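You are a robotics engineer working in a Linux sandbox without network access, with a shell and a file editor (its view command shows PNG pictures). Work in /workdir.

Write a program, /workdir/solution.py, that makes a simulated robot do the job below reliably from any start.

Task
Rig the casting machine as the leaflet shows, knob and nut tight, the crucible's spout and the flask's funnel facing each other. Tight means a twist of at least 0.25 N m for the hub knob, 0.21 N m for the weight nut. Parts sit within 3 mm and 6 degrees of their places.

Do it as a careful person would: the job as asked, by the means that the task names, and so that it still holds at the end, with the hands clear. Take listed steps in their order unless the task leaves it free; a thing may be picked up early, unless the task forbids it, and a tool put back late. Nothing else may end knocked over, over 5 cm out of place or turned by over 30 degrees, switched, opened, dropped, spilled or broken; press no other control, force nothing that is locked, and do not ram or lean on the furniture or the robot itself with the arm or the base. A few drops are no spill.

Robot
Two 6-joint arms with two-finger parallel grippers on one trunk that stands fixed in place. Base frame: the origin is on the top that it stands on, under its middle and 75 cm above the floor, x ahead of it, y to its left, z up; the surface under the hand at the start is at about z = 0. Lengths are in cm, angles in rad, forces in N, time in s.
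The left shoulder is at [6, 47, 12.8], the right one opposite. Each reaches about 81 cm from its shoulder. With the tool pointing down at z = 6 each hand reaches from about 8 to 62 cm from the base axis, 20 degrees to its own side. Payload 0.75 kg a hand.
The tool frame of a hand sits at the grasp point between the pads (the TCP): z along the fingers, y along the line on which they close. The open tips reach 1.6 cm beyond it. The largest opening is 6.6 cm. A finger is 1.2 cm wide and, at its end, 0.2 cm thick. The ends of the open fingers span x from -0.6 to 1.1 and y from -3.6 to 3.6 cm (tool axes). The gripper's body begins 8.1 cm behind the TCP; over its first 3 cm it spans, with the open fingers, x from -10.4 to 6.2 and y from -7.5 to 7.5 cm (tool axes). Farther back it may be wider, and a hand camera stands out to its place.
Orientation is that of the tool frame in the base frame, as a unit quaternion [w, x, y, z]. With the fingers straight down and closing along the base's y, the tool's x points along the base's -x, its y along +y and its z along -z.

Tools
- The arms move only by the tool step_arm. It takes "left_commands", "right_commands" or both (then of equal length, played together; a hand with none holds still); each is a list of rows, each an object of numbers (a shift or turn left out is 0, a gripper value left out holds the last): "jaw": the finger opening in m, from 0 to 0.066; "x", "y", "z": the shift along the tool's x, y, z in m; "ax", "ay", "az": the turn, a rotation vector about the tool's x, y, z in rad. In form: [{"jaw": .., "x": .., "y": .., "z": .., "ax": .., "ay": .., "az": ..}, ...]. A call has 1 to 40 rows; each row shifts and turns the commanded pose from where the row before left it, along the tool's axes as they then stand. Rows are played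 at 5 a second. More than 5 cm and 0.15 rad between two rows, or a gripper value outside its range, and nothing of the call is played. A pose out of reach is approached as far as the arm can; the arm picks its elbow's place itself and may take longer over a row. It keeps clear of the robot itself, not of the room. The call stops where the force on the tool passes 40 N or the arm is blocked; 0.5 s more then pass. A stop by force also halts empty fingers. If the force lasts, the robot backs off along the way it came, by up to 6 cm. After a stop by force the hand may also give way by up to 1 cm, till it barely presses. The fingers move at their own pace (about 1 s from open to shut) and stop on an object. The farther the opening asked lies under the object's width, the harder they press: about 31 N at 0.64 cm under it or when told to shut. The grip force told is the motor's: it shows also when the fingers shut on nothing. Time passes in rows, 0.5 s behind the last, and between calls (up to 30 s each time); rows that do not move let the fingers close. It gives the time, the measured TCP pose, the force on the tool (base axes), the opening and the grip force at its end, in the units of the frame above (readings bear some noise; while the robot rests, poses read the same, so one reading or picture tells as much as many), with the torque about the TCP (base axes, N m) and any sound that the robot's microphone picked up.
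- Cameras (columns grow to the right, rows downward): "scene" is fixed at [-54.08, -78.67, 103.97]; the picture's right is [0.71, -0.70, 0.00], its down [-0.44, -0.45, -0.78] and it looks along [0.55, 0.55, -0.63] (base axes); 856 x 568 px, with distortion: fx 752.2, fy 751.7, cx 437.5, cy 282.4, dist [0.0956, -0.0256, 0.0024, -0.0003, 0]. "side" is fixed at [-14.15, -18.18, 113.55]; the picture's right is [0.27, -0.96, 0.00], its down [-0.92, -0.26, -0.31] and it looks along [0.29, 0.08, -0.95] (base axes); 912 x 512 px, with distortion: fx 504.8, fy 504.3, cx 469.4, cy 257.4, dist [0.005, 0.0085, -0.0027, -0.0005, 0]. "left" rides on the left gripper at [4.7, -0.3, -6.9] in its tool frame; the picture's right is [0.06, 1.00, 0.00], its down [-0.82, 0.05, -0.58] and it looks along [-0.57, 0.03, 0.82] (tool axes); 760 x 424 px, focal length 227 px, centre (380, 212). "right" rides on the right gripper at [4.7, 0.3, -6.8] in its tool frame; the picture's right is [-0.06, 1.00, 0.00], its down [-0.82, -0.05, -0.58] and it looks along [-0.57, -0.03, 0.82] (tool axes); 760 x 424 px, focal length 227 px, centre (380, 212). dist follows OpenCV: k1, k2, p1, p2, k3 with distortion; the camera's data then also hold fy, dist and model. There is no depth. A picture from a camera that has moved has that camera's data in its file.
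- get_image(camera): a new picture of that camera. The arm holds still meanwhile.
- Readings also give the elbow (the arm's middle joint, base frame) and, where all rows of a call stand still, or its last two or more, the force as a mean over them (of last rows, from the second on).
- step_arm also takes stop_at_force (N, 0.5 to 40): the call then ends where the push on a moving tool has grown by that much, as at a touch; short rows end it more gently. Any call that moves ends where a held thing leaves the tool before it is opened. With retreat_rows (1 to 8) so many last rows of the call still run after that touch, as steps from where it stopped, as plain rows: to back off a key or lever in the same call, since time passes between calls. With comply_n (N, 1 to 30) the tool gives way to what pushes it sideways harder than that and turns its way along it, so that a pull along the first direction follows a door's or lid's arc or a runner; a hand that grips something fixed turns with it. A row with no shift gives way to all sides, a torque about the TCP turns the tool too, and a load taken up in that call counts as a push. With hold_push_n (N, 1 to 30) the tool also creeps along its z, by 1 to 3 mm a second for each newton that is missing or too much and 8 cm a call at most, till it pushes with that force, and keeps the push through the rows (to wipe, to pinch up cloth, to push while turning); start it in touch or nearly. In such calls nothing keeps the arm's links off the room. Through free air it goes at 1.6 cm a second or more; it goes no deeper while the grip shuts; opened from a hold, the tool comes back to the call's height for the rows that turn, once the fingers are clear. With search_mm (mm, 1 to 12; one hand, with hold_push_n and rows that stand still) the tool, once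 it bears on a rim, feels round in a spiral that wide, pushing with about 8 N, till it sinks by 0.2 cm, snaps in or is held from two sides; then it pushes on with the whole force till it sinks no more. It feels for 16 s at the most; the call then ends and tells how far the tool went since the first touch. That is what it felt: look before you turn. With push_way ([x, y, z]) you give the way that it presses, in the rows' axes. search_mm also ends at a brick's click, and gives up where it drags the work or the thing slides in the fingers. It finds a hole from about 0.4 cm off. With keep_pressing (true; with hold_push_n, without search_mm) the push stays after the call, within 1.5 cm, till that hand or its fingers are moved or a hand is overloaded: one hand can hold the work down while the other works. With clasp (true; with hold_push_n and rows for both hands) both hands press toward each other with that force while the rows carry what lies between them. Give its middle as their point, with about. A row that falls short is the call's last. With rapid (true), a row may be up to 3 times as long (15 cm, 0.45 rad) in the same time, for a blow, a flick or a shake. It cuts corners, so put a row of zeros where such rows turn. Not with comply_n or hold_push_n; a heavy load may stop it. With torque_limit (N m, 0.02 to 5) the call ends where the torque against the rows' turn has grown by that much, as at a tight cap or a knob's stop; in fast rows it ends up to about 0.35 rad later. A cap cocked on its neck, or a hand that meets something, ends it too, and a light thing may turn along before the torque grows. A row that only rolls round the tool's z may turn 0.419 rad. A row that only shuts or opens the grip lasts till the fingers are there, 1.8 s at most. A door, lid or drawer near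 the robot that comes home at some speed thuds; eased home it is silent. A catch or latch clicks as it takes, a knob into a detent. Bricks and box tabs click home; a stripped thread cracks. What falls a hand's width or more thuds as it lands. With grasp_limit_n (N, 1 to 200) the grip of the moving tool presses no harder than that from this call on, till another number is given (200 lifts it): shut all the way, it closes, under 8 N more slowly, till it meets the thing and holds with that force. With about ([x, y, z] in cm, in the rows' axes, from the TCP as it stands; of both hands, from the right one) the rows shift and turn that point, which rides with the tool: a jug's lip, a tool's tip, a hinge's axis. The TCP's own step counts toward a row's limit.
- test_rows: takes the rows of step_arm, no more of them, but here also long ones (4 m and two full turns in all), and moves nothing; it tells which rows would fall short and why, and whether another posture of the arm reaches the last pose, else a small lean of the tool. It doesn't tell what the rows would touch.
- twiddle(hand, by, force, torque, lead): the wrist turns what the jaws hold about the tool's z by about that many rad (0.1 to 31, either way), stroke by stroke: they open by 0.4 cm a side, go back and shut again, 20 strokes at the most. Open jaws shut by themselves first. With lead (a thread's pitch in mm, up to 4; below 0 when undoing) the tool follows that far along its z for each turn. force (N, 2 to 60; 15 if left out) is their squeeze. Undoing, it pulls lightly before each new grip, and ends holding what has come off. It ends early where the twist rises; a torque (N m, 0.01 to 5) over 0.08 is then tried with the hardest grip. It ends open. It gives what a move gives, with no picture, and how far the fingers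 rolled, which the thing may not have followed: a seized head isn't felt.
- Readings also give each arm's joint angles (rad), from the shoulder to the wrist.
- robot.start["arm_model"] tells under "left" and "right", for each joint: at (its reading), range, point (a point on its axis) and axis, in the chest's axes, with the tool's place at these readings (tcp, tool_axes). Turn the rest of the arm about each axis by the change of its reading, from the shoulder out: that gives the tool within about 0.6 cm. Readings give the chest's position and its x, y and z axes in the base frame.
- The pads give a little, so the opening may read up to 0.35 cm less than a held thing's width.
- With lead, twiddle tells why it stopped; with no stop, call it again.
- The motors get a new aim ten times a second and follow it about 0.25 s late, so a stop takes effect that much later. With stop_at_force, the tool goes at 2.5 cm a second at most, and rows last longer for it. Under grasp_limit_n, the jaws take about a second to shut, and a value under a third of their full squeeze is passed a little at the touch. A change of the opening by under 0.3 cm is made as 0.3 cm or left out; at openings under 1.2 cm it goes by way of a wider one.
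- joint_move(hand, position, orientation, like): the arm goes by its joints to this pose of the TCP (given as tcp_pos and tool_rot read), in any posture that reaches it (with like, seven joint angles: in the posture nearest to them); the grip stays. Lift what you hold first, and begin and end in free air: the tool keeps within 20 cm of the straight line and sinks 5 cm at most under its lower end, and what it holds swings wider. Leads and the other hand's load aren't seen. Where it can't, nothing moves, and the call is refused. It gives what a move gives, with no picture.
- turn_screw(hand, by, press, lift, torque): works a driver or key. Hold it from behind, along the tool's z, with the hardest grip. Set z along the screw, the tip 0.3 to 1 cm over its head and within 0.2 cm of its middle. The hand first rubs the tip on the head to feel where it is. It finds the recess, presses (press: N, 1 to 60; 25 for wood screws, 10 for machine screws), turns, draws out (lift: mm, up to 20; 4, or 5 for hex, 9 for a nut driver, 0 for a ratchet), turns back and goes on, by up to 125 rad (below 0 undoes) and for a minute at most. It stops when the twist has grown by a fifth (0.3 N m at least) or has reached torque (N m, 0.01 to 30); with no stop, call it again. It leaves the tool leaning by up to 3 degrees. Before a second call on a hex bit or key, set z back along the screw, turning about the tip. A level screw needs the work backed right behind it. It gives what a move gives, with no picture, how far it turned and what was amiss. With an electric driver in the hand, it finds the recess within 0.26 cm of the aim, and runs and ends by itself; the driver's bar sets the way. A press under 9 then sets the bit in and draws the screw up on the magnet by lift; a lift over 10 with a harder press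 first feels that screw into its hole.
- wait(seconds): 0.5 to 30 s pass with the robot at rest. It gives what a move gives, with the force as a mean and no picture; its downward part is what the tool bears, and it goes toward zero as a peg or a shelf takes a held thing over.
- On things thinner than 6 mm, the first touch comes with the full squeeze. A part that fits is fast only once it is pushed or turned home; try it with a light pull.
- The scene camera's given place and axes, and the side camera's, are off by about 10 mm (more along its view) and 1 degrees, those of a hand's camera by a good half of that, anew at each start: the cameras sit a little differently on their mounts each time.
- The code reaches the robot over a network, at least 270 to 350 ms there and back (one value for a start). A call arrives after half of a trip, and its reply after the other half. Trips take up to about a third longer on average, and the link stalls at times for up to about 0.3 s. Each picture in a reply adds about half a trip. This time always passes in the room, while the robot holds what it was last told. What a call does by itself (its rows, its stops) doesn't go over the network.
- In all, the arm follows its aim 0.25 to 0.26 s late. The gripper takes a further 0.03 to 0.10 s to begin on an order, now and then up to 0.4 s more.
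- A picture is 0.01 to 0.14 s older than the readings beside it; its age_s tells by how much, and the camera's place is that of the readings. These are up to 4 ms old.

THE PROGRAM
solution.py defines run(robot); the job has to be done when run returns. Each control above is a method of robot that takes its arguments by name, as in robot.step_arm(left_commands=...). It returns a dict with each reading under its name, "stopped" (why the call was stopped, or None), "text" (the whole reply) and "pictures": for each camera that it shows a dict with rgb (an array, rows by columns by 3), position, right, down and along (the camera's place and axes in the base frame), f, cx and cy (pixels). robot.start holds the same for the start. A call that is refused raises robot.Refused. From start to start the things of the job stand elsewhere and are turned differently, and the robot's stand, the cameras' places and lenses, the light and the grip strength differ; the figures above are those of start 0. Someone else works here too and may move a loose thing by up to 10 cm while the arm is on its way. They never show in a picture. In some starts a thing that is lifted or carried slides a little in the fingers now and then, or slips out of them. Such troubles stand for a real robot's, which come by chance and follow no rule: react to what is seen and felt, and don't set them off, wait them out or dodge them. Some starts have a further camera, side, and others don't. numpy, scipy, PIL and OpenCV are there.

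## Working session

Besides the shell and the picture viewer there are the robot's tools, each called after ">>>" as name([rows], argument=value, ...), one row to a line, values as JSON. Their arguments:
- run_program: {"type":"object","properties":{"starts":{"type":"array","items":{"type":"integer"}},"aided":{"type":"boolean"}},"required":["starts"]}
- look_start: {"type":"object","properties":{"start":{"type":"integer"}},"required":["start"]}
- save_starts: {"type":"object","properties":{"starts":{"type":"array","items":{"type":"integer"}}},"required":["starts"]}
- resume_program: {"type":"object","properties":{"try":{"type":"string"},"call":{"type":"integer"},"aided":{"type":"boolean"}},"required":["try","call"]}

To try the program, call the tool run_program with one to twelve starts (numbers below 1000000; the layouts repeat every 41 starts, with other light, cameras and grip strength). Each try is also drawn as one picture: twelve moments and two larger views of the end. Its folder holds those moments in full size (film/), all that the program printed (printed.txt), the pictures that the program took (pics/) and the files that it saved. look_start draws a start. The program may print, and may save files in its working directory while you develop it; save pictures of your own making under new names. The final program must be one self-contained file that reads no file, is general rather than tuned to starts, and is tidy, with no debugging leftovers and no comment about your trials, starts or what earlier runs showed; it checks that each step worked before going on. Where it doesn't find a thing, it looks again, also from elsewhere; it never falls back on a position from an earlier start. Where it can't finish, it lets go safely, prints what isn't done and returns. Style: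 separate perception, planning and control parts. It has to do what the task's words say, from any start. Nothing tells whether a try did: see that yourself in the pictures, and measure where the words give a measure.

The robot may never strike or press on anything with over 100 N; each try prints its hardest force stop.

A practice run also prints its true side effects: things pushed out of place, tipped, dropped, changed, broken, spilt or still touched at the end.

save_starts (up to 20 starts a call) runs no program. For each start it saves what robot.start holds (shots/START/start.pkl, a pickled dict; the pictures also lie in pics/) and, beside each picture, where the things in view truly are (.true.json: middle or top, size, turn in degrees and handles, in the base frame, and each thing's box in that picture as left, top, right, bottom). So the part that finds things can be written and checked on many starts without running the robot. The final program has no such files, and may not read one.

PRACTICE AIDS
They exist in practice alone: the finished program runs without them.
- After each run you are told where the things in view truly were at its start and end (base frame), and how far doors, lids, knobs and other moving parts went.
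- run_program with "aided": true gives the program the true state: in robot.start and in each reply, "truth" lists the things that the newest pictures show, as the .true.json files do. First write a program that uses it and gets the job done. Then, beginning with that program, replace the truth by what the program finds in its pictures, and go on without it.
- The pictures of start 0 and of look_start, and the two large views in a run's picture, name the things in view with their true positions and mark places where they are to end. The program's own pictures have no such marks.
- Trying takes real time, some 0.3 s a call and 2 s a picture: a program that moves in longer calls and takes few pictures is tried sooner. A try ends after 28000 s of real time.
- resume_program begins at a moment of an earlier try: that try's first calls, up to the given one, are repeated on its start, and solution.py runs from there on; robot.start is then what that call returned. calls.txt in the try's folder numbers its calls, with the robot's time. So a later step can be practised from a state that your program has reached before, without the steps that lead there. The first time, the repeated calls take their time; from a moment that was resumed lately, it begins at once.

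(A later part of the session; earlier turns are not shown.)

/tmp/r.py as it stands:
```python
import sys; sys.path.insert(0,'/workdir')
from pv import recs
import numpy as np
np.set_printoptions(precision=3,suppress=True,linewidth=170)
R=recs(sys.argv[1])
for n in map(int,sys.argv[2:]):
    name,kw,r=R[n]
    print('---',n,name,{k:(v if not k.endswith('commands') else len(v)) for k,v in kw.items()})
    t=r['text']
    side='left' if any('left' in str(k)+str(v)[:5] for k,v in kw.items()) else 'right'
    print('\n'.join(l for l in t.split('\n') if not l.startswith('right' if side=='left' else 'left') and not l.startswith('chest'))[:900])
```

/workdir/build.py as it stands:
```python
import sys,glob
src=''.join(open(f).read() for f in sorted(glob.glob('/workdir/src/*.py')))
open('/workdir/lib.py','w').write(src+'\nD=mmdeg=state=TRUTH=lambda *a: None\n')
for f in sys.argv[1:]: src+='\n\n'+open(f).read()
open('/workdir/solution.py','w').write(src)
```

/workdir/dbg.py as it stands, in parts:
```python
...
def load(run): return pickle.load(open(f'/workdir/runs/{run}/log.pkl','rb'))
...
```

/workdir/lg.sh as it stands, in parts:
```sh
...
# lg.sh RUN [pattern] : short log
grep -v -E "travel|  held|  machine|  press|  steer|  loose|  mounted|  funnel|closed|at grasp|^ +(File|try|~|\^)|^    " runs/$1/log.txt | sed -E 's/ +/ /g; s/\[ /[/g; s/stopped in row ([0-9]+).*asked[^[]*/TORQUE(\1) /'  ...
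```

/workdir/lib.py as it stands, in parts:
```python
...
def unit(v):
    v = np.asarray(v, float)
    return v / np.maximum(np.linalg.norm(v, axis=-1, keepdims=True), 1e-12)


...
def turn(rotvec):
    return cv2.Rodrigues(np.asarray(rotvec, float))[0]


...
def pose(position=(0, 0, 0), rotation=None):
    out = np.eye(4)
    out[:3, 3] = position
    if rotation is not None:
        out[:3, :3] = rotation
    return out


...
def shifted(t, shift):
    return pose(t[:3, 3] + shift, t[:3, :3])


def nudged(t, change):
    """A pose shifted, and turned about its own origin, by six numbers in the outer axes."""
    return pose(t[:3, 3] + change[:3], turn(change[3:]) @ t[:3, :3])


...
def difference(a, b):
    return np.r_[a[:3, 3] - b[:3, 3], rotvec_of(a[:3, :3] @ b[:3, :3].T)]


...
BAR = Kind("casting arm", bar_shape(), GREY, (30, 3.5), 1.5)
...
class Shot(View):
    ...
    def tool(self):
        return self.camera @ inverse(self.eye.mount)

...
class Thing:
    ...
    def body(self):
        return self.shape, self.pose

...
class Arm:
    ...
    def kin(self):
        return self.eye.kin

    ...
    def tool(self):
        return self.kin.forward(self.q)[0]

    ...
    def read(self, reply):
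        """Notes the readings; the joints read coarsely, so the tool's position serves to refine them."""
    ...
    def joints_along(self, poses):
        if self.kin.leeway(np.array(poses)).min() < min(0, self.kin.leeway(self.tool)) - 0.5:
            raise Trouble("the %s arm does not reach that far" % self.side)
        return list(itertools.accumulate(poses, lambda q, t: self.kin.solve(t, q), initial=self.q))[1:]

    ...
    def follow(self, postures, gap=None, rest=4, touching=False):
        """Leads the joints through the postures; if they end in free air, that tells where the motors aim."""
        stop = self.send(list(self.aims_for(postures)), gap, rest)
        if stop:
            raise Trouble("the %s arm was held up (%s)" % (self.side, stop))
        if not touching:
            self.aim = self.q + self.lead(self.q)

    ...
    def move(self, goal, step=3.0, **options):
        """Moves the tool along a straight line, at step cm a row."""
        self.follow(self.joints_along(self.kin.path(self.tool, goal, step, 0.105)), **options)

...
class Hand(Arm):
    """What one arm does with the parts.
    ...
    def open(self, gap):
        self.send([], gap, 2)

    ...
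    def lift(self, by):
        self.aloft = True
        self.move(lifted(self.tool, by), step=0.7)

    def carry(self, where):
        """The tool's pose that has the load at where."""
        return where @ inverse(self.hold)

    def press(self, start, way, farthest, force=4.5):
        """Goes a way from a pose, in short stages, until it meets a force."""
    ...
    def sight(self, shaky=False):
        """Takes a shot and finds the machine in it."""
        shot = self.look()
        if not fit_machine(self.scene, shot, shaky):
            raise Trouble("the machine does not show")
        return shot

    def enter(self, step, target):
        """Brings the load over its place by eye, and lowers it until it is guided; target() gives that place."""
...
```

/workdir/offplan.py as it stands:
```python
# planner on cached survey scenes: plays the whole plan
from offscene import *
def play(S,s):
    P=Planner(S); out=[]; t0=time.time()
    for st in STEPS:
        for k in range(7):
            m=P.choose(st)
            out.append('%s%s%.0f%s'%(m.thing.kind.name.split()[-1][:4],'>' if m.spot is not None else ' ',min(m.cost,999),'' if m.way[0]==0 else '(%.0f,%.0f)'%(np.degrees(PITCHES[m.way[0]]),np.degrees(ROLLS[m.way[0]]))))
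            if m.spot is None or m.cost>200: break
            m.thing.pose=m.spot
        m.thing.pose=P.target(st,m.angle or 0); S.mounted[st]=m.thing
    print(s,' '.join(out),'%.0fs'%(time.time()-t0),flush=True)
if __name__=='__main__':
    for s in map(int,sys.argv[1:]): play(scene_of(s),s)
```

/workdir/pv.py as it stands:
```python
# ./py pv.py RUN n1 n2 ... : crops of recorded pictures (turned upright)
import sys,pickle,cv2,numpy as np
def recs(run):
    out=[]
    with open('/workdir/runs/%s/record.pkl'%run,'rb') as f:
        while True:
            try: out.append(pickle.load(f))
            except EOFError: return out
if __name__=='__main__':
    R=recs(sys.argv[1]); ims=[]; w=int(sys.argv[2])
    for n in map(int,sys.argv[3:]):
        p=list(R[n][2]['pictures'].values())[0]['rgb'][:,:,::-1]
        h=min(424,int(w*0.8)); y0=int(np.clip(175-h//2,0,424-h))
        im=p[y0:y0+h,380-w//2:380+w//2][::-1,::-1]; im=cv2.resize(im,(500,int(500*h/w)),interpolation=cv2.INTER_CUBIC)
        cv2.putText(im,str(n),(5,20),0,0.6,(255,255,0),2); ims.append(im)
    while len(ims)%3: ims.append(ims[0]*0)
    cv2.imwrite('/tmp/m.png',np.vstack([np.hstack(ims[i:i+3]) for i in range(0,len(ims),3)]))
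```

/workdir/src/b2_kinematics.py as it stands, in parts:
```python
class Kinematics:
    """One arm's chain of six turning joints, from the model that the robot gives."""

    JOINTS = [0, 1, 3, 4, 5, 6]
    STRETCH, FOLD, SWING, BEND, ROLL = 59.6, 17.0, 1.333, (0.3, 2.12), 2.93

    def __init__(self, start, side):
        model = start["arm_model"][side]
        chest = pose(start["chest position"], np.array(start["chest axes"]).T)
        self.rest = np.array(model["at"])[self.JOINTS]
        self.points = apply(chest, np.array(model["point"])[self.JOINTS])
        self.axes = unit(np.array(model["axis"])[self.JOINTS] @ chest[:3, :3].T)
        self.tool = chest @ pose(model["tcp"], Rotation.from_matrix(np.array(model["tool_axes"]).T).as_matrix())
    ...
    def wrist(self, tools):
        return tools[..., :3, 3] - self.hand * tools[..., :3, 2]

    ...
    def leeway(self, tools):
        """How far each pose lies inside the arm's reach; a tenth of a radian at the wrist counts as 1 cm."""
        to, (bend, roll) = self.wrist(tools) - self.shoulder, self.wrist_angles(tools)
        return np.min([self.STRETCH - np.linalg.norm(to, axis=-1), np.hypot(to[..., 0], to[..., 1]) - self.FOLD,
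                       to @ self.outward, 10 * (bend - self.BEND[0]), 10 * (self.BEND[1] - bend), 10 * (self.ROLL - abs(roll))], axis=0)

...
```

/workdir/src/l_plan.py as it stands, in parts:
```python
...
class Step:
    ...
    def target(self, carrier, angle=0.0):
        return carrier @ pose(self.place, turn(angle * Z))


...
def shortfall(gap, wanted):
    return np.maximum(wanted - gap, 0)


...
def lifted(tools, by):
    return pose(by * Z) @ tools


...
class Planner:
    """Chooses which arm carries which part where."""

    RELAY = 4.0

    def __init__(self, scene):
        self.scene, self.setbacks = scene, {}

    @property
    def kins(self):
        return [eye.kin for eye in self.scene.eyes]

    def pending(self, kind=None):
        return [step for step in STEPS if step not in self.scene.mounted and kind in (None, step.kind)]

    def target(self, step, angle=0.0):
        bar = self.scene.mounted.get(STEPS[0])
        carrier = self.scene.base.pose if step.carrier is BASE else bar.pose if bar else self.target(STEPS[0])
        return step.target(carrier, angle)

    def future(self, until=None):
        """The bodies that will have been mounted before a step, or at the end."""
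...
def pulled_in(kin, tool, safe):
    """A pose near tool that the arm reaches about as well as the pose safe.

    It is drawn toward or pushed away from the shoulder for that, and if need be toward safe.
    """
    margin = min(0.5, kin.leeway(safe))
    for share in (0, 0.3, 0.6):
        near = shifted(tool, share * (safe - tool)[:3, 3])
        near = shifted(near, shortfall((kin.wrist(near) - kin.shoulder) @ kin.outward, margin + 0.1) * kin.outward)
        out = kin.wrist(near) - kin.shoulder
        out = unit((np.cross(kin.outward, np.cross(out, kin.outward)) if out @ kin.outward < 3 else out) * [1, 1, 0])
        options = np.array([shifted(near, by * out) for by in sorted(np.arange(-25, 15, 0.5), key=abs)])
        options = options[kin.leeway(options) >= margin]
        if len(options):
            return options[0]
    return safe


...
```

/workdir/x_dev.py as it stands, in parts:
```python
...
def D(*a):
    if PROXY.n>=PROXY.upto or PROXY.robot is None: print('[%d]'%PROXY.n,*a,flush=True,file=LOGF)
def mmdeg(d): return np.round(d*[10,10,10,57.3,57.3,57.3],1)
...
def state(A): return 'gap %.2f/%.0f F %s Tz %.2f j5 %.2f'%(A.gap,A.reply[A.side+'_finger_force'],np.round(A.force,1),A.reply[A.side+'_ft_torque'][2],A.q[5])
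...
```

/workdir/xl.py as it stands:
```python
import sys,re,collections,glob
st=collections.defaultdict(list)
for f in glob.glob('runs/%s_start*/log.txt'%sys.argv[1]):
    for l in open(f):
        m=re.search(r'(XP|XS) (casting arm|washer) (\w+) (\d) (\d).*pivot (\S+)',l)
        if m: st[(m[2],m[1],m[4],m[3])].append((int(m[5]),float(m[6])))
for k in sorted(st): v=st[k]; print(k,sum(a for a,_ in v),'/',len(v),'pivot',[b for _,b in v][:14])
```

```bash
cd /workdir && for s in 0 10 3; do grep -E "XP wa|XS wa|X out" runs/027_start$s/log.txt | sed -E 's/ +/ /g; s/\[ /[/g; s/ washer left//; s/gap [^F]*//; s/Tz.*//; s/pivot \S+ //' | cut -c1-100 | head -22; echo; done; ./py /tmp/r.py 027_start1 220 231 | cut -c1-400; python3 -c "
import pickle; d=pickle.load(open('shots/1/start.pkl','rb')); print(d['arm_model']['right']['range'])"
```

```text
[278] XP 0 1 [-0.5 -1.2 0.2 0.5 -0.5 0. ] F [-0.3 2.1 9.8] 
[286] XP 1 1 [-0.2 -1. 0.7 1.4 2.3 0.2] F [-1.9 1.8 10.1] 
[295] XP 2 1 [-0. -1.1 0.5 1.3 2.4 0.2] F [-1.8 2.1 7.9] 
[302] XP 0 0 [-0.4 -0.6 3.6 0.4 -0.3 0.1] F [0.9 -0.4 8.8] 
[308] XS 2 1 h 2.6 [0.1 -1.5 -0.8 0.7 -0.3 -0.1] F -0.6 1.3
[316] XP 1 1 [0.3 -1.5 -0.1 1.3 2.1 0.1] F [-2.1 1.5 7.9] 
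[324] XP 2 1 [0.4 -1.4 -0.2 1.1 2. 0.2] F [-1.4 -0.3 8.8] 
[332] XP 0 1 [0.7 -1. -1. 0.4 -0.7 -0. ] F [-0.9 -0.8 6. ] 
[340] XP 1 1 [0.5 -1.1 -0.3 1.4 1.9 -0.1] F [-1.4 -0.4 9.2] 
[348] XP 2 1 [0.4 -0.9 -0.2 1.2 2. 0.1] F [-1.1 -0.1 7.6] 
[356] XP 0 1 [0.3 -0.6 -0.9 0.4 -0.6 0. ] F [0.1 -0.7 7.1] 
[364] XP 1 1 [0.5 -1.2 -0.3 1.1 1.9 -0.2] F [-1.3 -0.9 8.4] 
[372] XP 2 1 [0.2 -0.7 -0.3 1. 1.9 0.4] F [-1.6 -0.4 6.1] 

[268] XP 1 0 [0.5 0.3 5.3 -2.4 0.6 -0.1] F [-1.6 1.6 6.3] 
[274] XS 1 1 h 4.6 [0.1 0.1 1.4 0.1 -0.3 0.2] F 2.2 -0.3
[281] XP 2 0 [0.7 0.7 5.4 -2.5 0.2 0.1] F [-0.7 0.5 7.8] 
[287] XS 2 1 h 5.4 [-0. -0.1 1.2 0.2 -0.2 0.3] F 2.9 -0.8
[294] XP 0 0 [0.8 0.9 5.1 -0.5 -0.6 0.3] F [-1. 0.2 6.9] 
[300] XS 0 1 h 5.1 [-0. 0.1 1. 0.3 -0.5 0.2] F 4.6 -0.1
[309] XP 1 1 [0.6 0.3 1.1 -2. 0.5 0.1] F [-1.8 0.7 7.9] 
[317] XP 2 0 [0.6 0.2 4.6 -2. 0.4 0.2] F [-2.1 2.8 10.8] 
[323] XS 1 1 h 4.6 [-0.1 -0.3 0.7 0.3 -0.5 0.5] F 2.5 4.7
[331] XP 0 0 [0.6 0.3 4.5 0.3 -0.1 0.5] F [-2.6 4.2 10.9] 
[336] XS 2 0 h 4.6 [0.5 -0.1 4.3 -0.2 0.1 0.3] F 3.2 3.4
[341] XS 0 0 h 4.4 [0.5 -0.1 4.4 -0.2 0.1 0.3] F 4.8 0.1
[346] XS 1 0 h 4.6 [0.5 -0.1 4.5 -0.1 -0.1 0.5] F 2.9 4.0
[353] XP 1 0 [0.8 -0. 4.5 -2.8 0.1 0.6] F [-1.2 1.6 10.8] 
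[358] XS 2 1 h 1.4 [0.6 -0.5 0.5 -0.2 -0.1 0.8] F 6.0 -0.3
[365] XP 2 0 [0.8 -0.1 4.2 -2.3 0.3 0.6] F [-2.3 3.4 12.8] 
[370] XS 0 0 h 4.3 [0.6 0.1 4.1 -0.2 -0.2 0.7] F 7.2 2.4
[375] XS 1 1 h 0.5 [0.6 -1.5 0.9 -0.4 0.2 0.4] F 3.4 2.6
[382] XP 0 0 [0.9 0.2 4.5 -1.1 -0.4 0.4] F [-2.6 3.3 13.2] 
[387] XS 2 1 h 1.1 [0.4 -1.1 0.6 -0.2 0. 0.5] F 7.6 1.3
[394] XP 1 1 [0.7 -1. 0.5 -2.1 0.7 0.7] F [-2.5 2.3 12. ] 
[400] XP 2 0 [0.5 0.2 4.4 -3. 0.4 0.7] F [-3.4 4.8 12.3] 

[260] XP 0 0 [0.9 -1.2 5.3 -0.1 -0.1 -0.2] F [-4.7 4.8 8.4] 
[266] XS 1 0 h 7.1 [0.9 -1.2 5.7 -0.2 -0. 0.1] F -1.1 -0.7
[271] XS 2 0 h 7.6 [1. -1.2 5.8 -0.2 -0.1 -0.2] F 1.6 -1.1
[276] XS 0 0 h 6.5 [1. -1.1 5.7 -0.5 0. 0.3] F -1.4 1.6
[281] XP 1 0 [0.9 -0.9 14.9 2. -0.6 -0.1] F [-2.8 4.3 2.3] 
[289] XP 2 0 [0.9 -1. 5.5 2. -0.8 0.1] F [-4.6 6.7 11.6] 
[294] XS 1 0 h 5.8 [1. -1.1 5.7 -0.6 -0.2 -0.2] F 3.9 -0.7
[299] XS 2 0 h 5.8 [1. -1.1 5.6 -0.4 -0.4 -0.2] F 1.3 2.1
[304] XS 0 0 h 5.7 [1. -1.1 5.7 -0.7 -0.3 0.1] F 3.1 2.4
[310] XP 0 0 [0.9 -1.1 6.1 -0.3 -0. 0.1] F [-2.3 3.6 2.4] 
[315] XS 1 0 h 5.7 [0.9 -1.1 5.6 -0.1 -0.1 -0.1] F 1.2 1.1
[320] XS 2 0 h 5.4 [0.8 -1.2 5.4 -0.4 -0.1 0.2] F 3.1 4.0
[325] XS 0 0 h 5.6 [0.9 -1.2 5.5 -0.1 -0.4 -0.1] F 7.7 4.4
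[332] XP 1 1 [0.9 -0.8 1.9 2.4 -0.9 0.5] F [-6.4 10.1 11.2] 
[339] XP 2 1 [0.9 -0.9 1.8 2.3 -0.9 0.4] F [-6.3 8.8 10.2] 
[346] XP 0 0 [1.1 -1.2 5.8 -0.7 -0.4 -0. ] F [-4.8 6.7 12.5] 
[351] XS 1 0 h 5.6 [0.9 -1.1 5.6 -0.4 -0.3 0.3] F 6.6 4.1
[356] XS 2 1 h 1.5 [0.9 -1.1 1.5 -0.3 -0.1 0.2] F 7.5 3.7
[362] XP 1 1 [0.9 -0.9 1.7 2.7 -1.1 0.7] F [-7. 10.4 11.7] 
[368] XP 2 1 [0.9 -1. 1.6 2.7 -0.8 0.6] F [-6.1 9.4 10.9] 
[373] XP 0 0 [1.3 -1.3 6. -0.8 -0.3 -0.1] F [-7.1 10. 9.8] 
[378] XS 0 0 h 6.0 [1.2 -1.3 5.8 -0.6 -0.4 -0. ] F 6.1 8.4

--- 220 step_arm {'right_commands': 18}
clock: 487.1
right_tcp_pos: [20.55, -68.11, 23.39]
right_tool_rot: [0.16, -0.64, 0.737, 0.147]
right_contact_force: [-0.3, 1.7, -5.2]
right_ft_torque: [-0.03, 0.02, -0.01]
right_finger_gap: 3.6
right_finger_force: 29.1
right_joint angles: [-1.14, -0.112, 0.0, 1.742, 0.232, 1.883, -2.539]
right_elbow: [7.11, -49.29, 43.3]
right hand out of reach, approached as far as the arm can: row 5 (row 5: the arm would meet the robot's body; short by 1.0 cm and 0.07 rad)
right joints allow a turn about the tool's z of: [5.585, -0.524]
--- 231 step_arm {'right_commands': 8}
clock: 502.1
right_tcp_pos: [20.7, -68.58, 26.97]
right_tool_rot: [0.145, -0.646, 0.743, 0.097]
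right_contact_force: [-0.8, 0.4, -1.8]
right_ft_torque: [-0.02, -0.02, -0.03]
right_finger_gap: 6.6
right_finger_force: 0.2
right_joint angles: [-1.143, -0.159, 0.0, 1.651, 0.236, 1.915, -2.522]
right_elbow: [6.49, -47.99, 43.41]
right hand out of reach, approached as far as the arm can: row 1 (row 1: the arm would meet the robot's body; short by 1.7 cm and 0.035 rad)
right joints allow a turn about the tool's z of: [0.0, -0.524]
[[-3.05433, 3.05433], [-1.81514, 1.22173], [0.0, 0.0], [0.03491, 3.10669], [-3.05433, 3.05433], [-1.8326, 2.19911], [-3.05433, 3.05433]]
```

```bash
cd /workdir
python3 - <<'E'
def sub(f,a,b,n=1):
    s=open('src/'+f).read(); assert s.count(a)>=1,(f,a); assert n!=1 or s.count(a)==1,(f,a,s.count(a)); open('src/'+f,'w').write(s.replace(a,b))
sub('b2_kinematics.py','STRETCH, FOLD, SWING, BEND, ROLL = 59.6, 17.0, 1.333, (0.3, 2.12), 2.93','STRETCH, FOLD, SWING, BEND, ROLL = 59.6, 17.0, (-1.0, 1.333), (0.3, 2.12), 2.93')
sub('b2_kinematics.py','''    @property
    def outward(self):
        """The normal of the upright plane through the shoulder past which the arm would meet the robot's body."""
        inward = unit(np.cross(self.axes[0], self.points[4] - self.shoulder))
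        return -turn(self.axes[0] * (self.SWING - self.rest[0])) @ inward
''','''    @property
    def fences(self):
        """The normals of the two upright planes through the shoulder past which the arm would meet the robot's body."""
        inward = unit(np.cross(self.axes[0], self.points[4] - self.shoulder))
        return np.array([way * turn(self.axes[0] * (limit - self.rest[0])) @ inward for way, limit in zip((1, -1), self.SWING)])
''')
sub('b2_kinematics.py','''                       to @ self.outward, 10 * (bend - self.BEND[0]), 10 * (self.BEND[1] - bend), 10 * (self.ROLL - abs(roll))], axis=0)''',
'''                       (to @ self.fences.T).min(axis=-1), 10 * (bend - self.BEND[0]), 10 * (self.BEND[1] - bend),
                       10 * (self.ROLL - abs(roll))], axis=0)''')
sub('l_plan.py','''        near = shifted(near, shortfall((kin.wrist(near) - kin.shoulder) @ kin.outward, margin + 0.1) * kin.outward)
        out = kin.wrist(near) - kin.shoulder
        out = unit((np.cross(kin.outward, np.cross(out, kin.outward)) if out @ kin.outward < 3 else out) * [1, 1, 0])
''','''        out = kin.wrist(near) - kin.shoulder
        fence = min(kin.fences, key=lambda normal: out @ normal)
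        near = shifted(near, shortfall(out @ fence, margin + 0.1) * fence)
        out = unit((out - fence * (out @ fence) * (out @ fence < 3)) * [1, 1, 0])
''')
E
grep -n "outward" src/*.py
cat > x_ledge.py <<'E'
class Done(BaseException): pass
def seat_x(self,step,target):
    rng=np.random.default_rng(int(abs(self.q[0])*1e6)%1000); ledge=1.65 if step.kind is BAR else 0.45
    def H(): return self.load.pose[2,3]-target()[2,3]
    out=unit((target()[:3,3]-self.kin.shoulder)*[1,1,0])
    def place(lean,h,side=0.0): return nudged(lifted(target(),h),np.r_[side*out,lean*np.cross(Z,out)])
    k0=rng.integers(3); ok=True
    for trial in range(15):
        v=(trial+k0)%3
        lean,side=([(0.015,0),(0.03,0),(0.03,0.1)] if step.kind is BAR else [(0.035,0),(0.06,0),(0.06,0.1)])[v]
        if min(self.kin.leeway(self.carry(place(l,ledge+1.1))) for l in (0,lean))<0.1: break
        jit=np.r_[rng.normal(0,0.04,2),0]
        if trial:
            self.move(self.carry(place(0,max(H(),0)+0.1)),step=0.15,touching=True)
            self.move(self.carry(place(0,ledge+(1.1 if ok else 0.5))),step=0.25,touching=True); self.sight()
        if H()>step.entry-0.15:
            D('X out',step.kind.name)
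            self.lift(1.0); self.sight()
            if not self.enter(step,target): break
        h0=self.hold; hs=H()
        self.press(shifted(self.carry(place(lean,H(),side)),jit),-Z,H()-ledge+0.95,force=4.0); self.sight()
        was,ok=ok,H()<ledge-0.2
        D('XP' if was else 'XS',step.kind.name,self.side,v,int(ok),'from %.0f'%(hs*10),mmdeg(difference(self.load.pose,target())),'pivot %.1f'%mmdeg(difference(self.hold,h0))[4],state(self))
    if step.kind is not BAR: raise Done()
    for k in range(4):
        self.move(self.carry(place(0,max(H(),0)+0.4)),step=0.15,touching=True); self.sight()
        self.press(self.carry(place(0.025,H())),-Z,H()+0.7); self.sight()
        if H()<0.25: return True
    raise Done()
Hand.seat=seat_x
old_main=main
def main(robot):
    try: old_main(robot)
    except Done: pass
E
python3 build.py x_dev.py x_ledge.py; ./py offplan.py 0 | tail -1
```

```text
0 arm 1 wash 1 knob 2 weig 0 weig 1 weig 3(-15,0) nut 3 carr 4 crad>14(44,14) crad 0 flas 1 cruc 2(-15,0) rod 1 4s
```

>>> run_program(starts=[4,1,11,5,10,3])

```text
start 4: the program ran to its end; ended at 664 s after 333 calls; force stops 0; side effects: caster washer is still touched; picture: runs/028_start4/film.png
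truly, at the start (base frame, cm): casting arm middle [17.6, -4.1, 4.9], turned -73.0 degrees; thick washer middle [41.4, 5.0, 0.4], turned -89.0 degrees; counterweight middle [40.1, 12.7, 0.7], turned 25.0 degrees; counterweight middle [8.7, 31.9, 0.7], turned -91.0 degrees; counterweight middle [36.4, 44.6, 0.7], turned -136.0 degrees; stop rod middle [40.5, 32.0, 6.0], turned -90.0 degrees; flask cradle middle [30.8, -41.9, 1.4], turned 81.0 degrees; plaster flask middle [40.1, -11.2, 2.5], turned 0.0 degrees; crucible carriage middle [19.4, -28.3, 0.9], turned 94.0 degrees; crucible middle [38.0, -21.6, 1.9], turned 32.0 degrees; hub knob middle [36.3, 26.4, 2.1], turned -171.0 degrees; weight nut middle [19.6, 29.9, 1.8], turned 177.0 degrees; arm rest middle [16.6, 4.4, 0.6], turned -77.0 degrees; flask chock middle [29.5, -23.0, 1.2], turned -90.0 degrees; casting machine leaflet middle [56.1, -4.0, 13.3], turned -91.0 degrees; stepped stick middle [32.0, -51.5, 8.0], turned -90.0 degrees
truly, at the end (base frame, cm): casting arm middle [32.6, -0.5, 10.0], turned -88.0 degrees; thick washer middle [32.6, 1.4, 8.2], turned -22.0 degrees; counterweight middle [40.1, 12.7, 0.7], turned 25.0 degrees; counterweight middle [8.7, 31.9, 0.7], turned -91.0 degrees; counterweight middle [36.4, 44.6, 0.7], turned -136.0 degrees; stop rod middle [40.5, 32.0, 6.0], turned -90.0 degrees; flask cradle middle [30.8, -41.9, 1.4], turned 81.0 degrees; plaster flask middle [40.1, -11.2, 2.5], turned 0.0 degrees; crucible carriage middle [19.4, -28.3, 0.9], turned 94.0 degrees; crucible middle [38.0, -21.6, 1.9], turned 32.0 degrees; hub knob middle [36.3, 26.4, 2.1], turned -171.0 degrees; weight nut middle [19.6, 29.9, 1.8], turned 177.0 degrees; arm rest middle [16.6, 4.4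, 0.6], turned -77.0 degrees; casting machine leaflet middle [56.1, -4.0, 13.3], turned -91.0 degrees; flask chock middle [29.5, -23.0, 1.2], turned -90.0 degrees; stepped stick middle [32.0, -51.5, 8.0], turned -90.0 degrees
calls 333 cpu 25 MB 258

start 1: the program ran to its end; ended at 802 s after 387 calls; force stops 0; side effects: caster washer is still touched; picture: runs/028_start1/film.png
truly, at the start (base frame, cm): casting arm middle [19.5, -11.1, 4.4], turned 63.0 degrees; thick washer middle [26.0, 35.2, 0.4], turned -73.0 degrees; counterweight middle [14.5, 22.8, 0.7], turned 4.0 degrees; counterweight middle [45.9, 21.1, 1.7], turned -7.0 degrees; counterweight middle [24.9, 18.1, 1.7], turned 104.0 degrees; stop rod middle [45.5, 27.0, 6.0], turned -90.0 degrees; flask cradle middle [23.0, -34.8, 1.4], turned -120.0 degrees; plaster flask middle [43.6, -23.1, 2.5], turned -138.0 degrees; crucible carriage middle [46.6, -32.4, 0.9], turned -70.0 degrees; crucible middle [45.6, -12.6, 1.9], turned -52.0 degrees; hub knob middle [32.4, 34.8, 1.1], turned -3.0 degrees; weight nut middle [41.4, 41.0, 0.8], turned -110.0 degrees; flask chock middle [34.5, -28.0, 1.2], turned -90.0 degrees; arm rest middle [23.1, -11.1, 0.6], turned -102.0 degrees; weight board middle [35.5, 23.5, 1.5], turned -90.0 degrees; casting machine leaflet middle [61.9, -3.5, 13.3], turned -90.0 degrees
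truly, at the end (base frame, cm): casting arm middle [37.5, -5.3, 9.9], turned -90.0 degrees; thick washer middle [37.5, -3.4, 7.8], turned 143.0 degrees; counterweight middle [14.5, 22.8, 0.7], turned 4.0 degrees; counterweight middle [45.9, 21.1, 1.7], turned -7.0 degrees; counterweight middle [24.9, 18.1, 1.7], turned 104.0 degrees; stop rod middle [45.5, 27.0, 6.0], turned -90.0 degrees; flask cradle middle [23.0, -34.8, 1.4], turned -120.0 degrees; plaster flask middle [35.5, -40.9, 2.5], turned -134.0 degrees; crucible carriage middle [46.6, -32.4, 0.9], turned -70.0 degrees; crucible middle [45.6, -12.6, 1.9], turned -52.0 degrees; hub knob middle [32.4, 34.8, 1.1], turned -3.0 degrees; weight nut middle [41.4, 41.0, 0.8], turned -110.0 degrees; arm rest middle [23.1, -11.1, 0.6], turned -102.0 degrees; casting machine leaflet middle [61.9, -3.5, 13.3], turned -90.0 degrees; flask chock middle [34.5, -28.0, 1.2], turned -90.0 degrees; weight board middle [35.5, 23.5, 1.5], turned -90.0 degrees
Trouble: the left arm was held up (stopped in row 40 (left hand): the held thing left the tool; the commanded pose is now the measured one)
calls 387 cpu 27 MB 273

start 11: the program ran to its end; ended at 419 s after 210 calls; force stops 0; side effects: caster arm is still touched; picture: runs/028_start11/film.png
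truly, at the start (base frame, cm): casting arm middle [43.2, -20.0, 4.1], turned -85.0 degrees; thick washer middle [14.4, 7.6, 0.4], turned 70.0 degrees; counterweight middle [32.9, 16.5, 0.7], turned 18.0 degrees; counterweight middle [45.4, 10.7, 0.7], turned 113.0 degrees; counterweight middle [46.2, 19.3, 0.7], turned 136.0 degrees; stop rod middle [52.6, 36.0, 6.0], turned -86.0 degrees; flask cradle middle [26.0, -41.8, 1.4], turned 146.0 degrees; plaster flask middle [27.7, 1.5, 2.5], turned -75.0 degrees; crucible carriage middle [11.8, -15.0, 0.9], turned -150.0 degrees; crucible middle [32.8, -12.9, 1.9], turned -121.0 degrees; hub knob middle [14.9, 15.9, 1.1], turned -80.0 degrees; weight nut middle [37.8, 39.2, 1.0], turned 24.0 degrees; arm rest middle [23.0, 1.5, 0.6], turned -90.0 degrees; stepped stick middle [37.0, -51.5, 8.0], turned -90.0 degrees; flask chock middle [34.5, -23.0, 1.2], turned -90.0 degrees; end knob middle [29.5, -51.5, 2.0], turned -90.0 degrees
truly, at the end (base frame, cm): casting arm middle [37.4, -0.4, 11.5], turned -90.0 degrees; thick washer middle [14.4, 7.6, 0.4], turned 70.0 degrees; counterweight middle [32.9, 16.5, 0.7], turned 18.0 degrees; counterweight middle [45.4, 10.7, 0.7], turned 113.0 degrees; counterweight middle [46.2, 19.3, 0.7], turned 136.0 degrees; stop rod middle [52.6, 36.0, 6.0], turned -86.0 degrees; flask cradle middle [26.0, -41.8, 1.4], turned 146.0 degrees; plaster flask middle [27.7, 1.5, 2.5], turned -75.0 degrees; crucible carriage middle [11.8, -15.0, 0.9], turned -150.0 degrees; crucible middle [23.0, -23.7, 1.9], turned 0.0 degrees; hub knob middle [14.9, 15.9, 1.1], turned -80.0 degrees; weight nut middle [37.8, 39.2, 1.0], turned 24.0 degrees; arm rest middle [23.0, 1.5, 0.6], turned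 -90.0 degrees; flask chock middle [34.5, -23.0, 1.2], turned -90.0 degrees; casting machine leaflet middle [61.7, 0.7, 13.3], turned -91.0 degrees; weight board middle [42.8, 31.8, 1.5], turned -86.0 degrees
calls 210 cpu 24 MB 278

start 5: the program ran to its end; ended at 715 s after 354 calls; force stops 0; side effects: caster washer is still touched; picture: runs/028_start5/film.png
truly, at the start (base frame, cm): casting arm middle [20.7, 21.6, 3.7], turned 177.0 degrees; thick washer middle [36.8, -2.7, 0.4], turned -5.0 degrees; counterweight middle [33.5, 47.6, 0.7], turned 151.0 degrees; counterweight middle [24.6, 43.0, 0.7], turned -13.0 degrees; counterweight middle [22.1, -2.3, 1.7], turned 149.0 degrees; stop rod middle [45.5, 37.0, 6.0], turned -90.0 degrees; flask cradle middle [32.0, -10.2, 1.4], turned -136.0 degrees; plaster flask middle [46.5, -19.5, 2.5], turned -2.0 degrees; crucible carriage middle [10.1, -17.6, 0.9], turned -155.0 degrees; crucible middle [26.7, -32.1, 1.9], turned 128.0 degrees; hub knob middle [46.7, 20.2, 1.1], turned -76.0 degrees; weight nut middle [56.7, 35.3, 0.8], turned -17.0 degrees; weight board middle [35.5, 33.5, 1.5], turned -90.0 degrees; flask chock middle [34.5, -18.0, 1.2], turned -90.0 degrees; arm rest middle [23.0, 6.5, 0.6], turned -90.0 degrees; casting machine leaflet middle [61.9, 6.5, 13.3], turned -90.0 degrees
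truly, at the end (base frame, cm): casting arm middle [37.4, 4.5, 10.0], turned -92.0 degrees; thick washer middle [37.6, 6.4, 8.2], turned 157.0 degrees; counterweight middle [33.5, 47.6, 0.7], turned 151.0 degrees; counterweight middle [24.6, 43.0, 0.7], turned -13.0 degrees; counterweight middle [22.1, -2.3, 1.7], turned 149.0 degrees; stop rod middle [45.5, 37.0, 6.0], turned -90.0 degrees; flask cradle middle [32.0, -10.2, 1.4], turned -136.0 degrees; plaster flask middle [46.5, -19.5, 2.5], turned -2.0 degrees; crucible carriage middle [10.1, -17.6, 0.9], turned -155.0 degrees; crucible middle [26.7, -32.1, 1.9], turned 128.0 degrees; hub knob middle [46.7, 20.2, 1.1], turned -76.0 degrees; weight nut middle [56.7, 35.3, 0.8], turned -17.0 degrees; arm rest middle [23.0, 6.5, 0.6], turned -90.0 degrees; casting machine leaflet middle [61.9, 6.5, 13.3], turned -90.0 degrees; flask chock middle [34.5, -18.0, 1.2], turned -90.0 degrees; stepped stick middle [37.0, -46.5, 8.0], turned -90.0 degrees
calls 354 cpu 29 MB 265

start 10: the program ran to its end; ended at 721 s after 365 calls; force stops 0; side effects: caster washer is still touched; picture: runs/028_start10/film.png
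truly, at the start (base frame, cm): casting arm middle [27.2, 20.9, 3.7], turned 180.0 degrees; thick washer middle [52.8, 42.0, 0.4], turned -8.0 degrees; counterweight middle [29.0, -4.0, 0.7], turned -134.0 degrees; counterweight middle [52.9, 33.8, 0.7], turned -142.0 degrees; counterweight middle [14.5, 32.6, 0.7], turned -41.0 degrees; stop rod middle [45.5, 37.0, 6.0], turned -90.0 degrees; flask cradle middle [27.1, -33.5, 1.4], turned -174.0 degrees; plaster flask middle [27.0, 7.4, 2.5], turned 59.0 degrees; crucible carriage middle [42.3, -29.6, 0.9], turned -160.0 degrees; crucible middle [46.2, -17.9, 1.9], turned 3.0 degrees; hub knob middle [21.7, 27.2, 1.2], turned -93.0 degrees; weight nut middle [32.5, 45.3, 0.8], turned 143.0 degrees; flask chock middle [34.5, -18.0, 1.2], turned -90.0 degrees; arm rest middle [22.9, 6.5, 0.6], turned -90.0 degrees; weight board middle [35.5, 33.5, 1.5], turned -90.0 degrees; casting machine leaflet middle [62.0, 4.2, 13.3], turned -89.0 degrees
truly, at the end (base frame, cm): casting arm middle [37.5, 4.7, 9.9], turned -90.0 degrees; thick washer middle [37.5, 6.4, 7.9], turned 67.0 degrees; counterweight middle [29.0, -4.0, 0.7], turned -134.0 degrees; counterweight middle [52.9, 33.8, 0.7], turned -142.0 degrees; counterweight middle [14.5, 32.6, 0.7], turned -41.0 degrees; stop rod middle [45.5, 37.0, 6.0], turned -90.0 degrees; flask cradle middle [27.1, -33.5, 1.4], turned -174.0 degrees; plaster flask middle [27.0, 7.4, 2.5], turned 59.0 degrees; crucible carriage middle [42.3, -29.6, 0.9], turned -160.0 degrees; crucible middle [46.2, -17.9, 1.9], turned 3.0 degrees; hub knob middle [21.7, 27.2, 1.2], turned -93.0 degrees; weight nut middle [32.5, 45.3, 0.8], turned 143.0 degrees; arm rest middle [22.9, 6.5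, 0.6], turned -90.0 degrees; casting machine leaflet middle [62.0, 4.2, 13.3], turned -89.0 degrees; flask chock middle [34.5, -18.0, 1.2], turned -90.0 degrees; stepped stick middle [37.0, -46.5, 8.0], turned -90.0 degrees
calls 365 cpu 25 MB 259

start 3: the program ran to its end; ended at 432 s after 208 calls; force stops 0; side effects: caster arm is still touched; picture: runs/028_start3/film.png
truly, at the start (base frame, cm): casting arm middle [23.5, -11.2, 4.3], turned 96.0 degrees; thick washer middle [45.3, 8.2, 0.4], turned 155.0 degrees; counterweight middle [15.9, 29.1, 0.7], turned 102.0 degrees; counterweight middle [53.7, 21.5, 0.7], turned 81.0 degrees; counterweight middle [33.2, 11.0, 0.7], turned -56.0 degrees; stop rod middle [46.5, 26.7, 6.0], turned -93.0 degrees; flask cradle middle [35.2, -40.4, 1.4], turned -20.0 degrees; plaster flask middle [44.1, -23.3, 2.5], turned -73.0 degrees; crucible carriage middle [13.0, -31.6, 0.9], turned -89.0 degrees; crucible middle [43.4, -10.5, 1.9], turned -180.0 degrees; hub knob middle [44.6, 36.7, 1.1], turned 81.0 degrees; weight nut middle [23.6, 12.3, 0.8], turned 36.0 degrees; flask chock middle [34.5, -28.0, 1.2], turned -90.0 degrees; arm rest middle [26.8, -5.6, 0.6], turned -69.0 degrees; weight board middle [36.3, 23.7, 1.5], turned -93.0 degrees; casting machine leaflet middle [61.9, -5.0, 13.3], turned -91.0 degrees
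truly, at the end (base frame, cm): casting arm middle [37.5, -5.4, 11.5], turned -90.0 degrees; thick washer middle [45.3, 8.2, 0.4], turned 155.0 degrees; counterweight middle [15.9, 29.1, 0.7], turned 102.0 degrees; counterweight middle [53.7, 21.5, 0.7], turned 81.0 degrees; counterweight middle [33.2, 11.0, 0.7], turned -56.0 degrees; stop rod middle [46.5, 26.7, 6.0], turned -93.0 degrees; flask cradle middle [35.2, -40.4, 1.4], turned -20.0 degrees; plaster flask middle [44.1, -23.3, 2.5], turned -73.0 degrees; crucible carriage middle [13.0, -31.6, 0.9], turned -89.0 degrees; crucible middle [43.4, -10.5, 1.9], turned -180.0 degrees; hub knob middle [44.6, 36.7, 1.1], turned 81.0 degrees; weight nut middle [23.6, 12.3, 0.8], turned 36.0 degrees; arm rest middle [26.8, -5.6, 0.6], turned -69.0 degrees; flask chock middle [34.5, -28.0, 1.2], turned -90.0 degrees; casting machine leaflet middle [61.9, -5.0, 13.3], turned -91.0 degrees; weight board middle [36.3, 23.7, 1.5], turned -93.0 degrees
calls 208 cpu 20 MB 272
```

```bash
cd /workdir; python3 xl.py 028; for s in 11 3 10; do grep -E "XP ca|XS ca|X out" runs/028_start$s/log.txt | sed -E 's/ +/ /g; s/\[ /[/g; s/ casting arm//; s/gap [^F]*//; s/Tz.*//' | cut -c1-100 | head -15; echo; done
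```

```text
('casting arm', 'XP', '0', 'left') 3 / 5 pivot [-0.0, -2.2, -0.6, 0.0, -0.3]
('casting arm', 'XP', '0', 'right') 7 / 17 pivot [0.9, 0.6, 6.3, 0.1, 0.5, 0.0, 0.0, 0.2, -0.0, -0.0, -0.0, -2.4, -1.0, -0.0]
('casting arm', 'XP', '1', 'left') 1 / 3 pivot [-0.0, -3.9, -0.0]
('casting arm', 'XP', '1', 'right') 7 / 10 pivot [0.1, 0.0, -0.0, 0.0, 0.0, -0.0, 0.0, -0.4, -0.0, -0.1]
('casting arm', 'XP', '2', 'left') 4 / 5 pivot [-0.0, -0.4, -0.0, -1.3, -0.1]
('casting arm', 'XP', '2', 'right') 11 / 13 pivot [0.0, 0.2, 0.5, 0.0, 0.1, 0.2, 0.2, 0.0, 0.0, -0.1, -0.1, -0.0, -0.0]
('casting arm', 'XS', '0', 'left') 0 / 5 pivot [0.0, -0.0, -0.0, -0.2, -0.1]
('casting arm', 'XS', '0', 'right') 2 / 3 pivot [0.0, 0.0, 0.5]
('casting arm', 'XS', '1', 'left') 3 / 7 pivot [-4.2, -0.0, -0.0, -0.1, -0.0, -0.0, -0.0]
('casting arm', 'XS', '1', 'right') 6 / 9 pivot [0.0, 6.0, 0.1, 0.0, 0.0, -0.0, -0.0, -0.4, -1.6]
('casting arm', 'XS', '2', 'left') 1 / 5 pivot [-0.0, -0.0, -0.0, 0.0, -0.5]
('casting arm', 'XS', '2', 'right') 4 / 6 pivot [0.5, -0.3, -0.0, -0.2, -0.0, -0.0]
('washer', 'XP', '0', 'left') 4 / 9 pivot [0.3, -0.1, -0.1, -0.1, 0.1, 0.3, -0.1, 0.2, -0.0]
('washer', 'XP', '0', 'right') 4 / 5 pivot [-0.0, 0.4, 0.2, -0.0, 0.2]
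('washer', 'XP', '1', 'left') 5 / 7 pivot [0.2, -0.4, 0.3, 0.1, 0.1, 0.9, -0.0]
('washer', 'XP', '1', 'right') 4 / 4 pivot [0.1, 0.2, 0.1, 0.3]
('washer', 'XP', '2', 'left') 6 / 11 pivot [0.1, -0.3, -0.2, -0.4, 3.1, 0.2, -0.0, 0.1, -0.3, -0.3, -0.3]
('washer', 'XP', '2', 'right') 4 / 4 pivot [6.5, 0.5, 0.2, 0.2]
('washer', 'XS', '0', 'left') 2 / 6 pivot [0.2, 0.2, -0.0, 0.1, 0.2, 0.1]
('washer', 'XS', '1', 'left') 6 / 8 pivot [-0.1, -0.2, -0.1, 0.1, 0.0, -0.4, -0.4, -0.4]
('washer', 'XS', '1', 'right') 0 / 1 pivot [0.1]
('washer', 'XS', '2', 'left') 2 / 4 pivot [-0.3, -0.2, 0.2, -0.2]
('washer', 'XS', '2', 'right') 1 / 1 pivot [0.6]
[104] XP right 0 1 from 29 [-0.2 0.6 6.6 -0.5 0.2 -0.2] pivot -0.0 F [0.3 0.1 -3.7] 
[113] XP right 1 1 from 23 [0.2 0.5 6.2 -1.4 0.4 -0. ] pivot -0.0 F [0. -1.3 -3.1] 
[121] XP right 2 1 from 22 [-0. 0.4 7.8 -1.4 0.6 -0.2] pivot 0.0 F [0. -0.7 -3.3] 
[129] XP right 0 1 from 22 [-0.2 -0.2 6.2 -0.4 -0.2 0.1] pivot -0.0 F [0.6 0.1 -3.3] 
[137] XP right 1 1 from 22 [-0.1 -0.1 6.2 -1.3 0.4 0.1] pivot 0.0 F [0.6 0. -3.2] 
[145] XP right 2 1 from 20 [0. -0.2 5.2 -1. 0.1 0.4] pivot -0.1 F [1.6 1. -2.9] 
[150] XP right 0 0 from 18 [-0.3 -0.5 16.1 -0. -0.3 -0.1] pivot -0.0 F [1.6 0. 1.4] 
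[155] XS right 1 0 from 17 [-0.4 -0.5 16.1 -0.4 0.4 -0.2] pivot 0.0 F [0.4 0.8 0.6] 
[162] XS right 2 1 from 18 [-0.1 -0.2 6. -1. -0.1 0.2] pivot -0.3 F [1.3 0.2 -3.3] 
[168] XP right 0 1 from 18 [-0.2 0.1 13.3 2.5 -0.1 0.4] pivot -2.4 F [1.3 2.5 -2.7] 
[174] XP right 1 0 from 20 [-0.3 -0.5 16.3 -0.1 0.5 0.3] pivot -0.4 F [0.2 -0.3 2.4] 
[179] XS right 2 0 from 16 [-0.3 -0.5 16.1 -0.1 0.2 0.2] pivot -0.0 F [1.2 1.5 0.8] 
[184] XS right 0 0 from 16 [-0.3 -0.5 16.1 0.1 -0.4 0.1] pivot 0.5 F [1.6 1.1 -0.2] 
[189] XS right 1 0 from 16 [-0.2 -0.5 16.3 0. 0.3 -0.2] pivot -0.0 F [1.2 1. 1.8] 
[194] XS right 2 0 from 16 [-0.3 -0.5 16.2 -0.2 0.2 -0.2] pivot -0.2 F [0.1 -1. 1.5] 

[87] XP right 1 1 from 30 [-0.1 -0. 6.5 -1.3 1. 0.1] pivot 0.0 F [-0.4 -1.4 -2.6] 
[95] XP right 2 1 from 22 [-0. -0. 7.7 -1.6 1. 0.7] pivot 0.0 F [-1.2 -2.8 -1.9] 
[101] XP right 0 0 from 21 [-0.7 0.5 16. -0.2 0.3 0.4] pivot 0.5 F [-1.9 -3.4 4.8] 
[109] XS right 1 1 from 21 [0. -0.1 5.8 -1.5 1. 0.1] pivot 0.0 F [-0.2 -1.5 -2.6] 
[117] XP right 2 1 from 21 [-0.1 -0.1 6.5 -1.5 1.3 0.6] pivot 0.1 F [-1.9 -3.6 -1.2] 
[125] XP right 0 1 from 21 [-0.1 0. 5.2 -0.6 0.3 0.3] pivot 0.0 F [0.3 -0.8 -2.9] 
[133] XP right 1 1 from 21 [-0.6 -0.2 4. -1.1 0.7 -0. ] pivot -0.0 F [1. -0. -3.4] 
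[139] XP right 2 0 from 21 [-0.8 -0. 16.1 -1.1 0.9 0. ] pivot 0.2 F [-2.9 -5.7 3.2] 
[146] XS right 0 1 from 16 [0.1 0.1 6.3 -0.4 0.3 0.3] pivot 0.0 F [-0.1 -0.7 -2.8] 
[154] XP right 1 1 from 22 [-0.1 -0.2 3.9 -1.4 1.2 -0.1] pivot 0.0 F [-1.1 -1. -2.2] 
[162] XP right 2 1 from 21 [-0.5 -0.2 4.4 -1.2 1. 0.5] pivot 0.2 F [0. -2. -3.4] 
[170] XP right 0 1 from 22 [-0.3 -0.1 5.4 -0.3 0.5 0. ] pivot 0.0 F [0.2 0. -3.3] 
[178] XP right 1 1 from 21 [-0.7 -0.7 5.8 -1. 1.1 0.3] pivot 0.0 F [0.2 0.4 -3.8] 
[186] XP right 2 1 from 22 [-0.1 -0.2 4.9 -1.2 1.3 0.3] pivot 0.0 F [-0.4 -1. -2.8] 
[192] XP right 0 0 from 20 [-0.9 -0.9 15.9 0.1 -0.3 -0. ] pivot 0.2 F [-0.3 -2.3 2.4] 

[87] XP left 0 1 from 30 [0. -0.6 5.9 1.2 -0.1 -0.4] pivot -0.6 F [0.6 -0.3 -3.5] 
[94] XP left 1 0 from 24 [0.4 -0.1 16.9 4.7 1.3 0. ] pivot -3.9 F [-0.2 -1.4 1.1] 
[100] XS left 2 0 from 21 [0.3 -1.1 16.7 1.6 1.4 -0.1] pivot -0.5 F [-2.8 3.2 -0.1] 
[105] XS left 0 0 from 18 [0.4 -0.3 16.8 0.7 0.8 -0.2] pivot -0.2 F [-2.5 2.2 -0.3] 
[113] XS left 1 1 from 21 [0.2 -0.4 7.7 0.9 1.4 0.1] pivot -0.0 F [-1.1 -0.1 -2.7] 
[120] XP left 2 0 from 25 [0.3 -1. 16.7 1.8 1.1 0.3] pivot -0.4 F [-1.1 2.3 1.2] 
[125] XS left 0 0 from 19 [0.5 -0.1 16.7 0.6 0.2 -0.1] pivot -0.1 F [-0.1 -0.4 -1.8] 
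[133] XS left 1 1 from 21 [0.2 0. 7.3 0.9 1.1 -0.1] pivot -0.0 F [-0.4 -0.2 -3.6] 
[140] XP left 2 1 from 24 [0.3 -0.8 14.4 1.5 1.2 -0.2] pivot -0.0 F [-1.8 3. -2.1] 
[148] XP left 0 1 from 24 [0.2 -0.7 11. 0.5 1.1 -0. ] pivot 0.0 F [-2.7 1.7 -1.5] 
[156] XP left 1 1 from 23 [0.3 -0.6 11.7 1.3 1.5 0.4] pivot -0.0 F [-1.4 1.9 -2.1] 
[164] XP left 2 1 from 23 [0.3 -0.3 13.8 3.2 1.4 0.5] pivot -1.3 F [-4.3 6.4 1.3] 
[170] XP left 0 0 from 22 [0.4 -0.5 15.9 1. 0.7 0.3] pivot -0.3 F [-2.2 3.3 1. ] 
[177] XS left 1 1 from 16 [0.1 -0.3 7.6 1.5 1.7 0.6] pivot -0.0 F [-3.9 3.6 -0.7] 
[184] XP left 2 1 from 22 [0.3 -0.3 11.7 1.9 1.6 0. ] pivot -0.1 F [-4. 5. 0.5] 
```

```bash
cd /workdir
cat > x_ledge.py <<'E'
class Done(BaseException): pass
def wobble(self,place,lean,way):
    n=0
    for phases in np.split(np.arange(1,73)*np.pi/12,9):
        n+=1
        poses=[self.carry(nudged(place,np.r_[0,0,-0.026*p,lean*min(p,1)*np.array([np.cos(p),way*np.sin(p)]),0])) for p in phases]
        self.follow(self.joints_along(poses),rest=1,touching=True)
        if place[2,3]-(self.tool@self.hold)[2,3]>0.25: break
    return n
def seat_x(self,step,target):
    rng=np.random.default_rng(int(abs(self.q[0])*1e6)%1000); ledge=1.65 if step.kind is BAR else 0.45
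    def H(): return self.load.pose[2,3]-target()[2,3]
    out=unit((target()[:3,3]-self.kin.shoulder)*[1,1,0])
    def place(lean,h,side=0.0): return nudged(lifted(target(),h),np.r_[side*out,lean*np.cross(Z,out)])
    k0=rng.integers(2); n=0
    for trial in range(16):
        if self.kin.leeway(self.carry(place(0,ledge+1.1)))<0.2 or n>=9: break
        if trial:
            self.move(self.carry(place(0,max(H(),0)+0.1)),step=0.15,touching=True)
            self.move(self.carry(place(0,ledge+1.1)),step=0.25,touching=True); self.sight()
        if H()>step.entry-0.15:
            D('X out',step.kind.name)
            self.lift(1.0); self.sight()
            if not self.enter(step,target): break
        h0=self.hold; hs=H()
        self.press(shifted(self.carry(place(0,H())),np.r_[rng.normal(0,0.12,2),0]),-Z,H()-ledge+0.8,force=3.0); self.sight()
        ok=H()<ledge-0.2
        D('XP',step.kind.name,self.side,0,int(ok),'from %.0f'%(hs*10),mmdeg(difference(self.load.pose,target())),'pivot %.1f'%mmdeg(difference(self.hold,h0))[4],state(self))
        for again in range(2):
            if ok or H()>ledge+0.3: break
            v=(n+k0)%2; n+=1; h0=self.hold
            try: k=wobble(self,place(0,H()),([0.035,0.055] if step.kind is BAR else [0.06,0.09])[v],(-1)**again)
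            except Trouble as t: D('X',t); break
            self.sight(); h1=H()
            self.press(self.carry(place(0,H())),-Z,0.7,force=2.5); self.sight()
            ok=H()<ledge-0.2
            D('XS',step.kind.name,self.side,v,int(ok),'k',k,'h %.1f'%(10*h1),mmdeg(difference(self.load.pose,target())),'pivot %.1f'%mmdeg(difference(self.hold,h0))[4])
    if step.kind is not BAR: raise Done()
    for k in range(4):
        self.press(self.carry(place(0,H())),-Z,H()+0.7); self.sight()
        if H()<0.25: return True
        wobble(self,place(0,H()),0.04,1); self.sight()
    raise Done()
Hand.seat=seat_x
old_main=main
def main(robot):
    try: old_main(robot)
    except Done: pass
E
python3 build.py x_dev.py x_ledge.py
```

```text
(no output)
```

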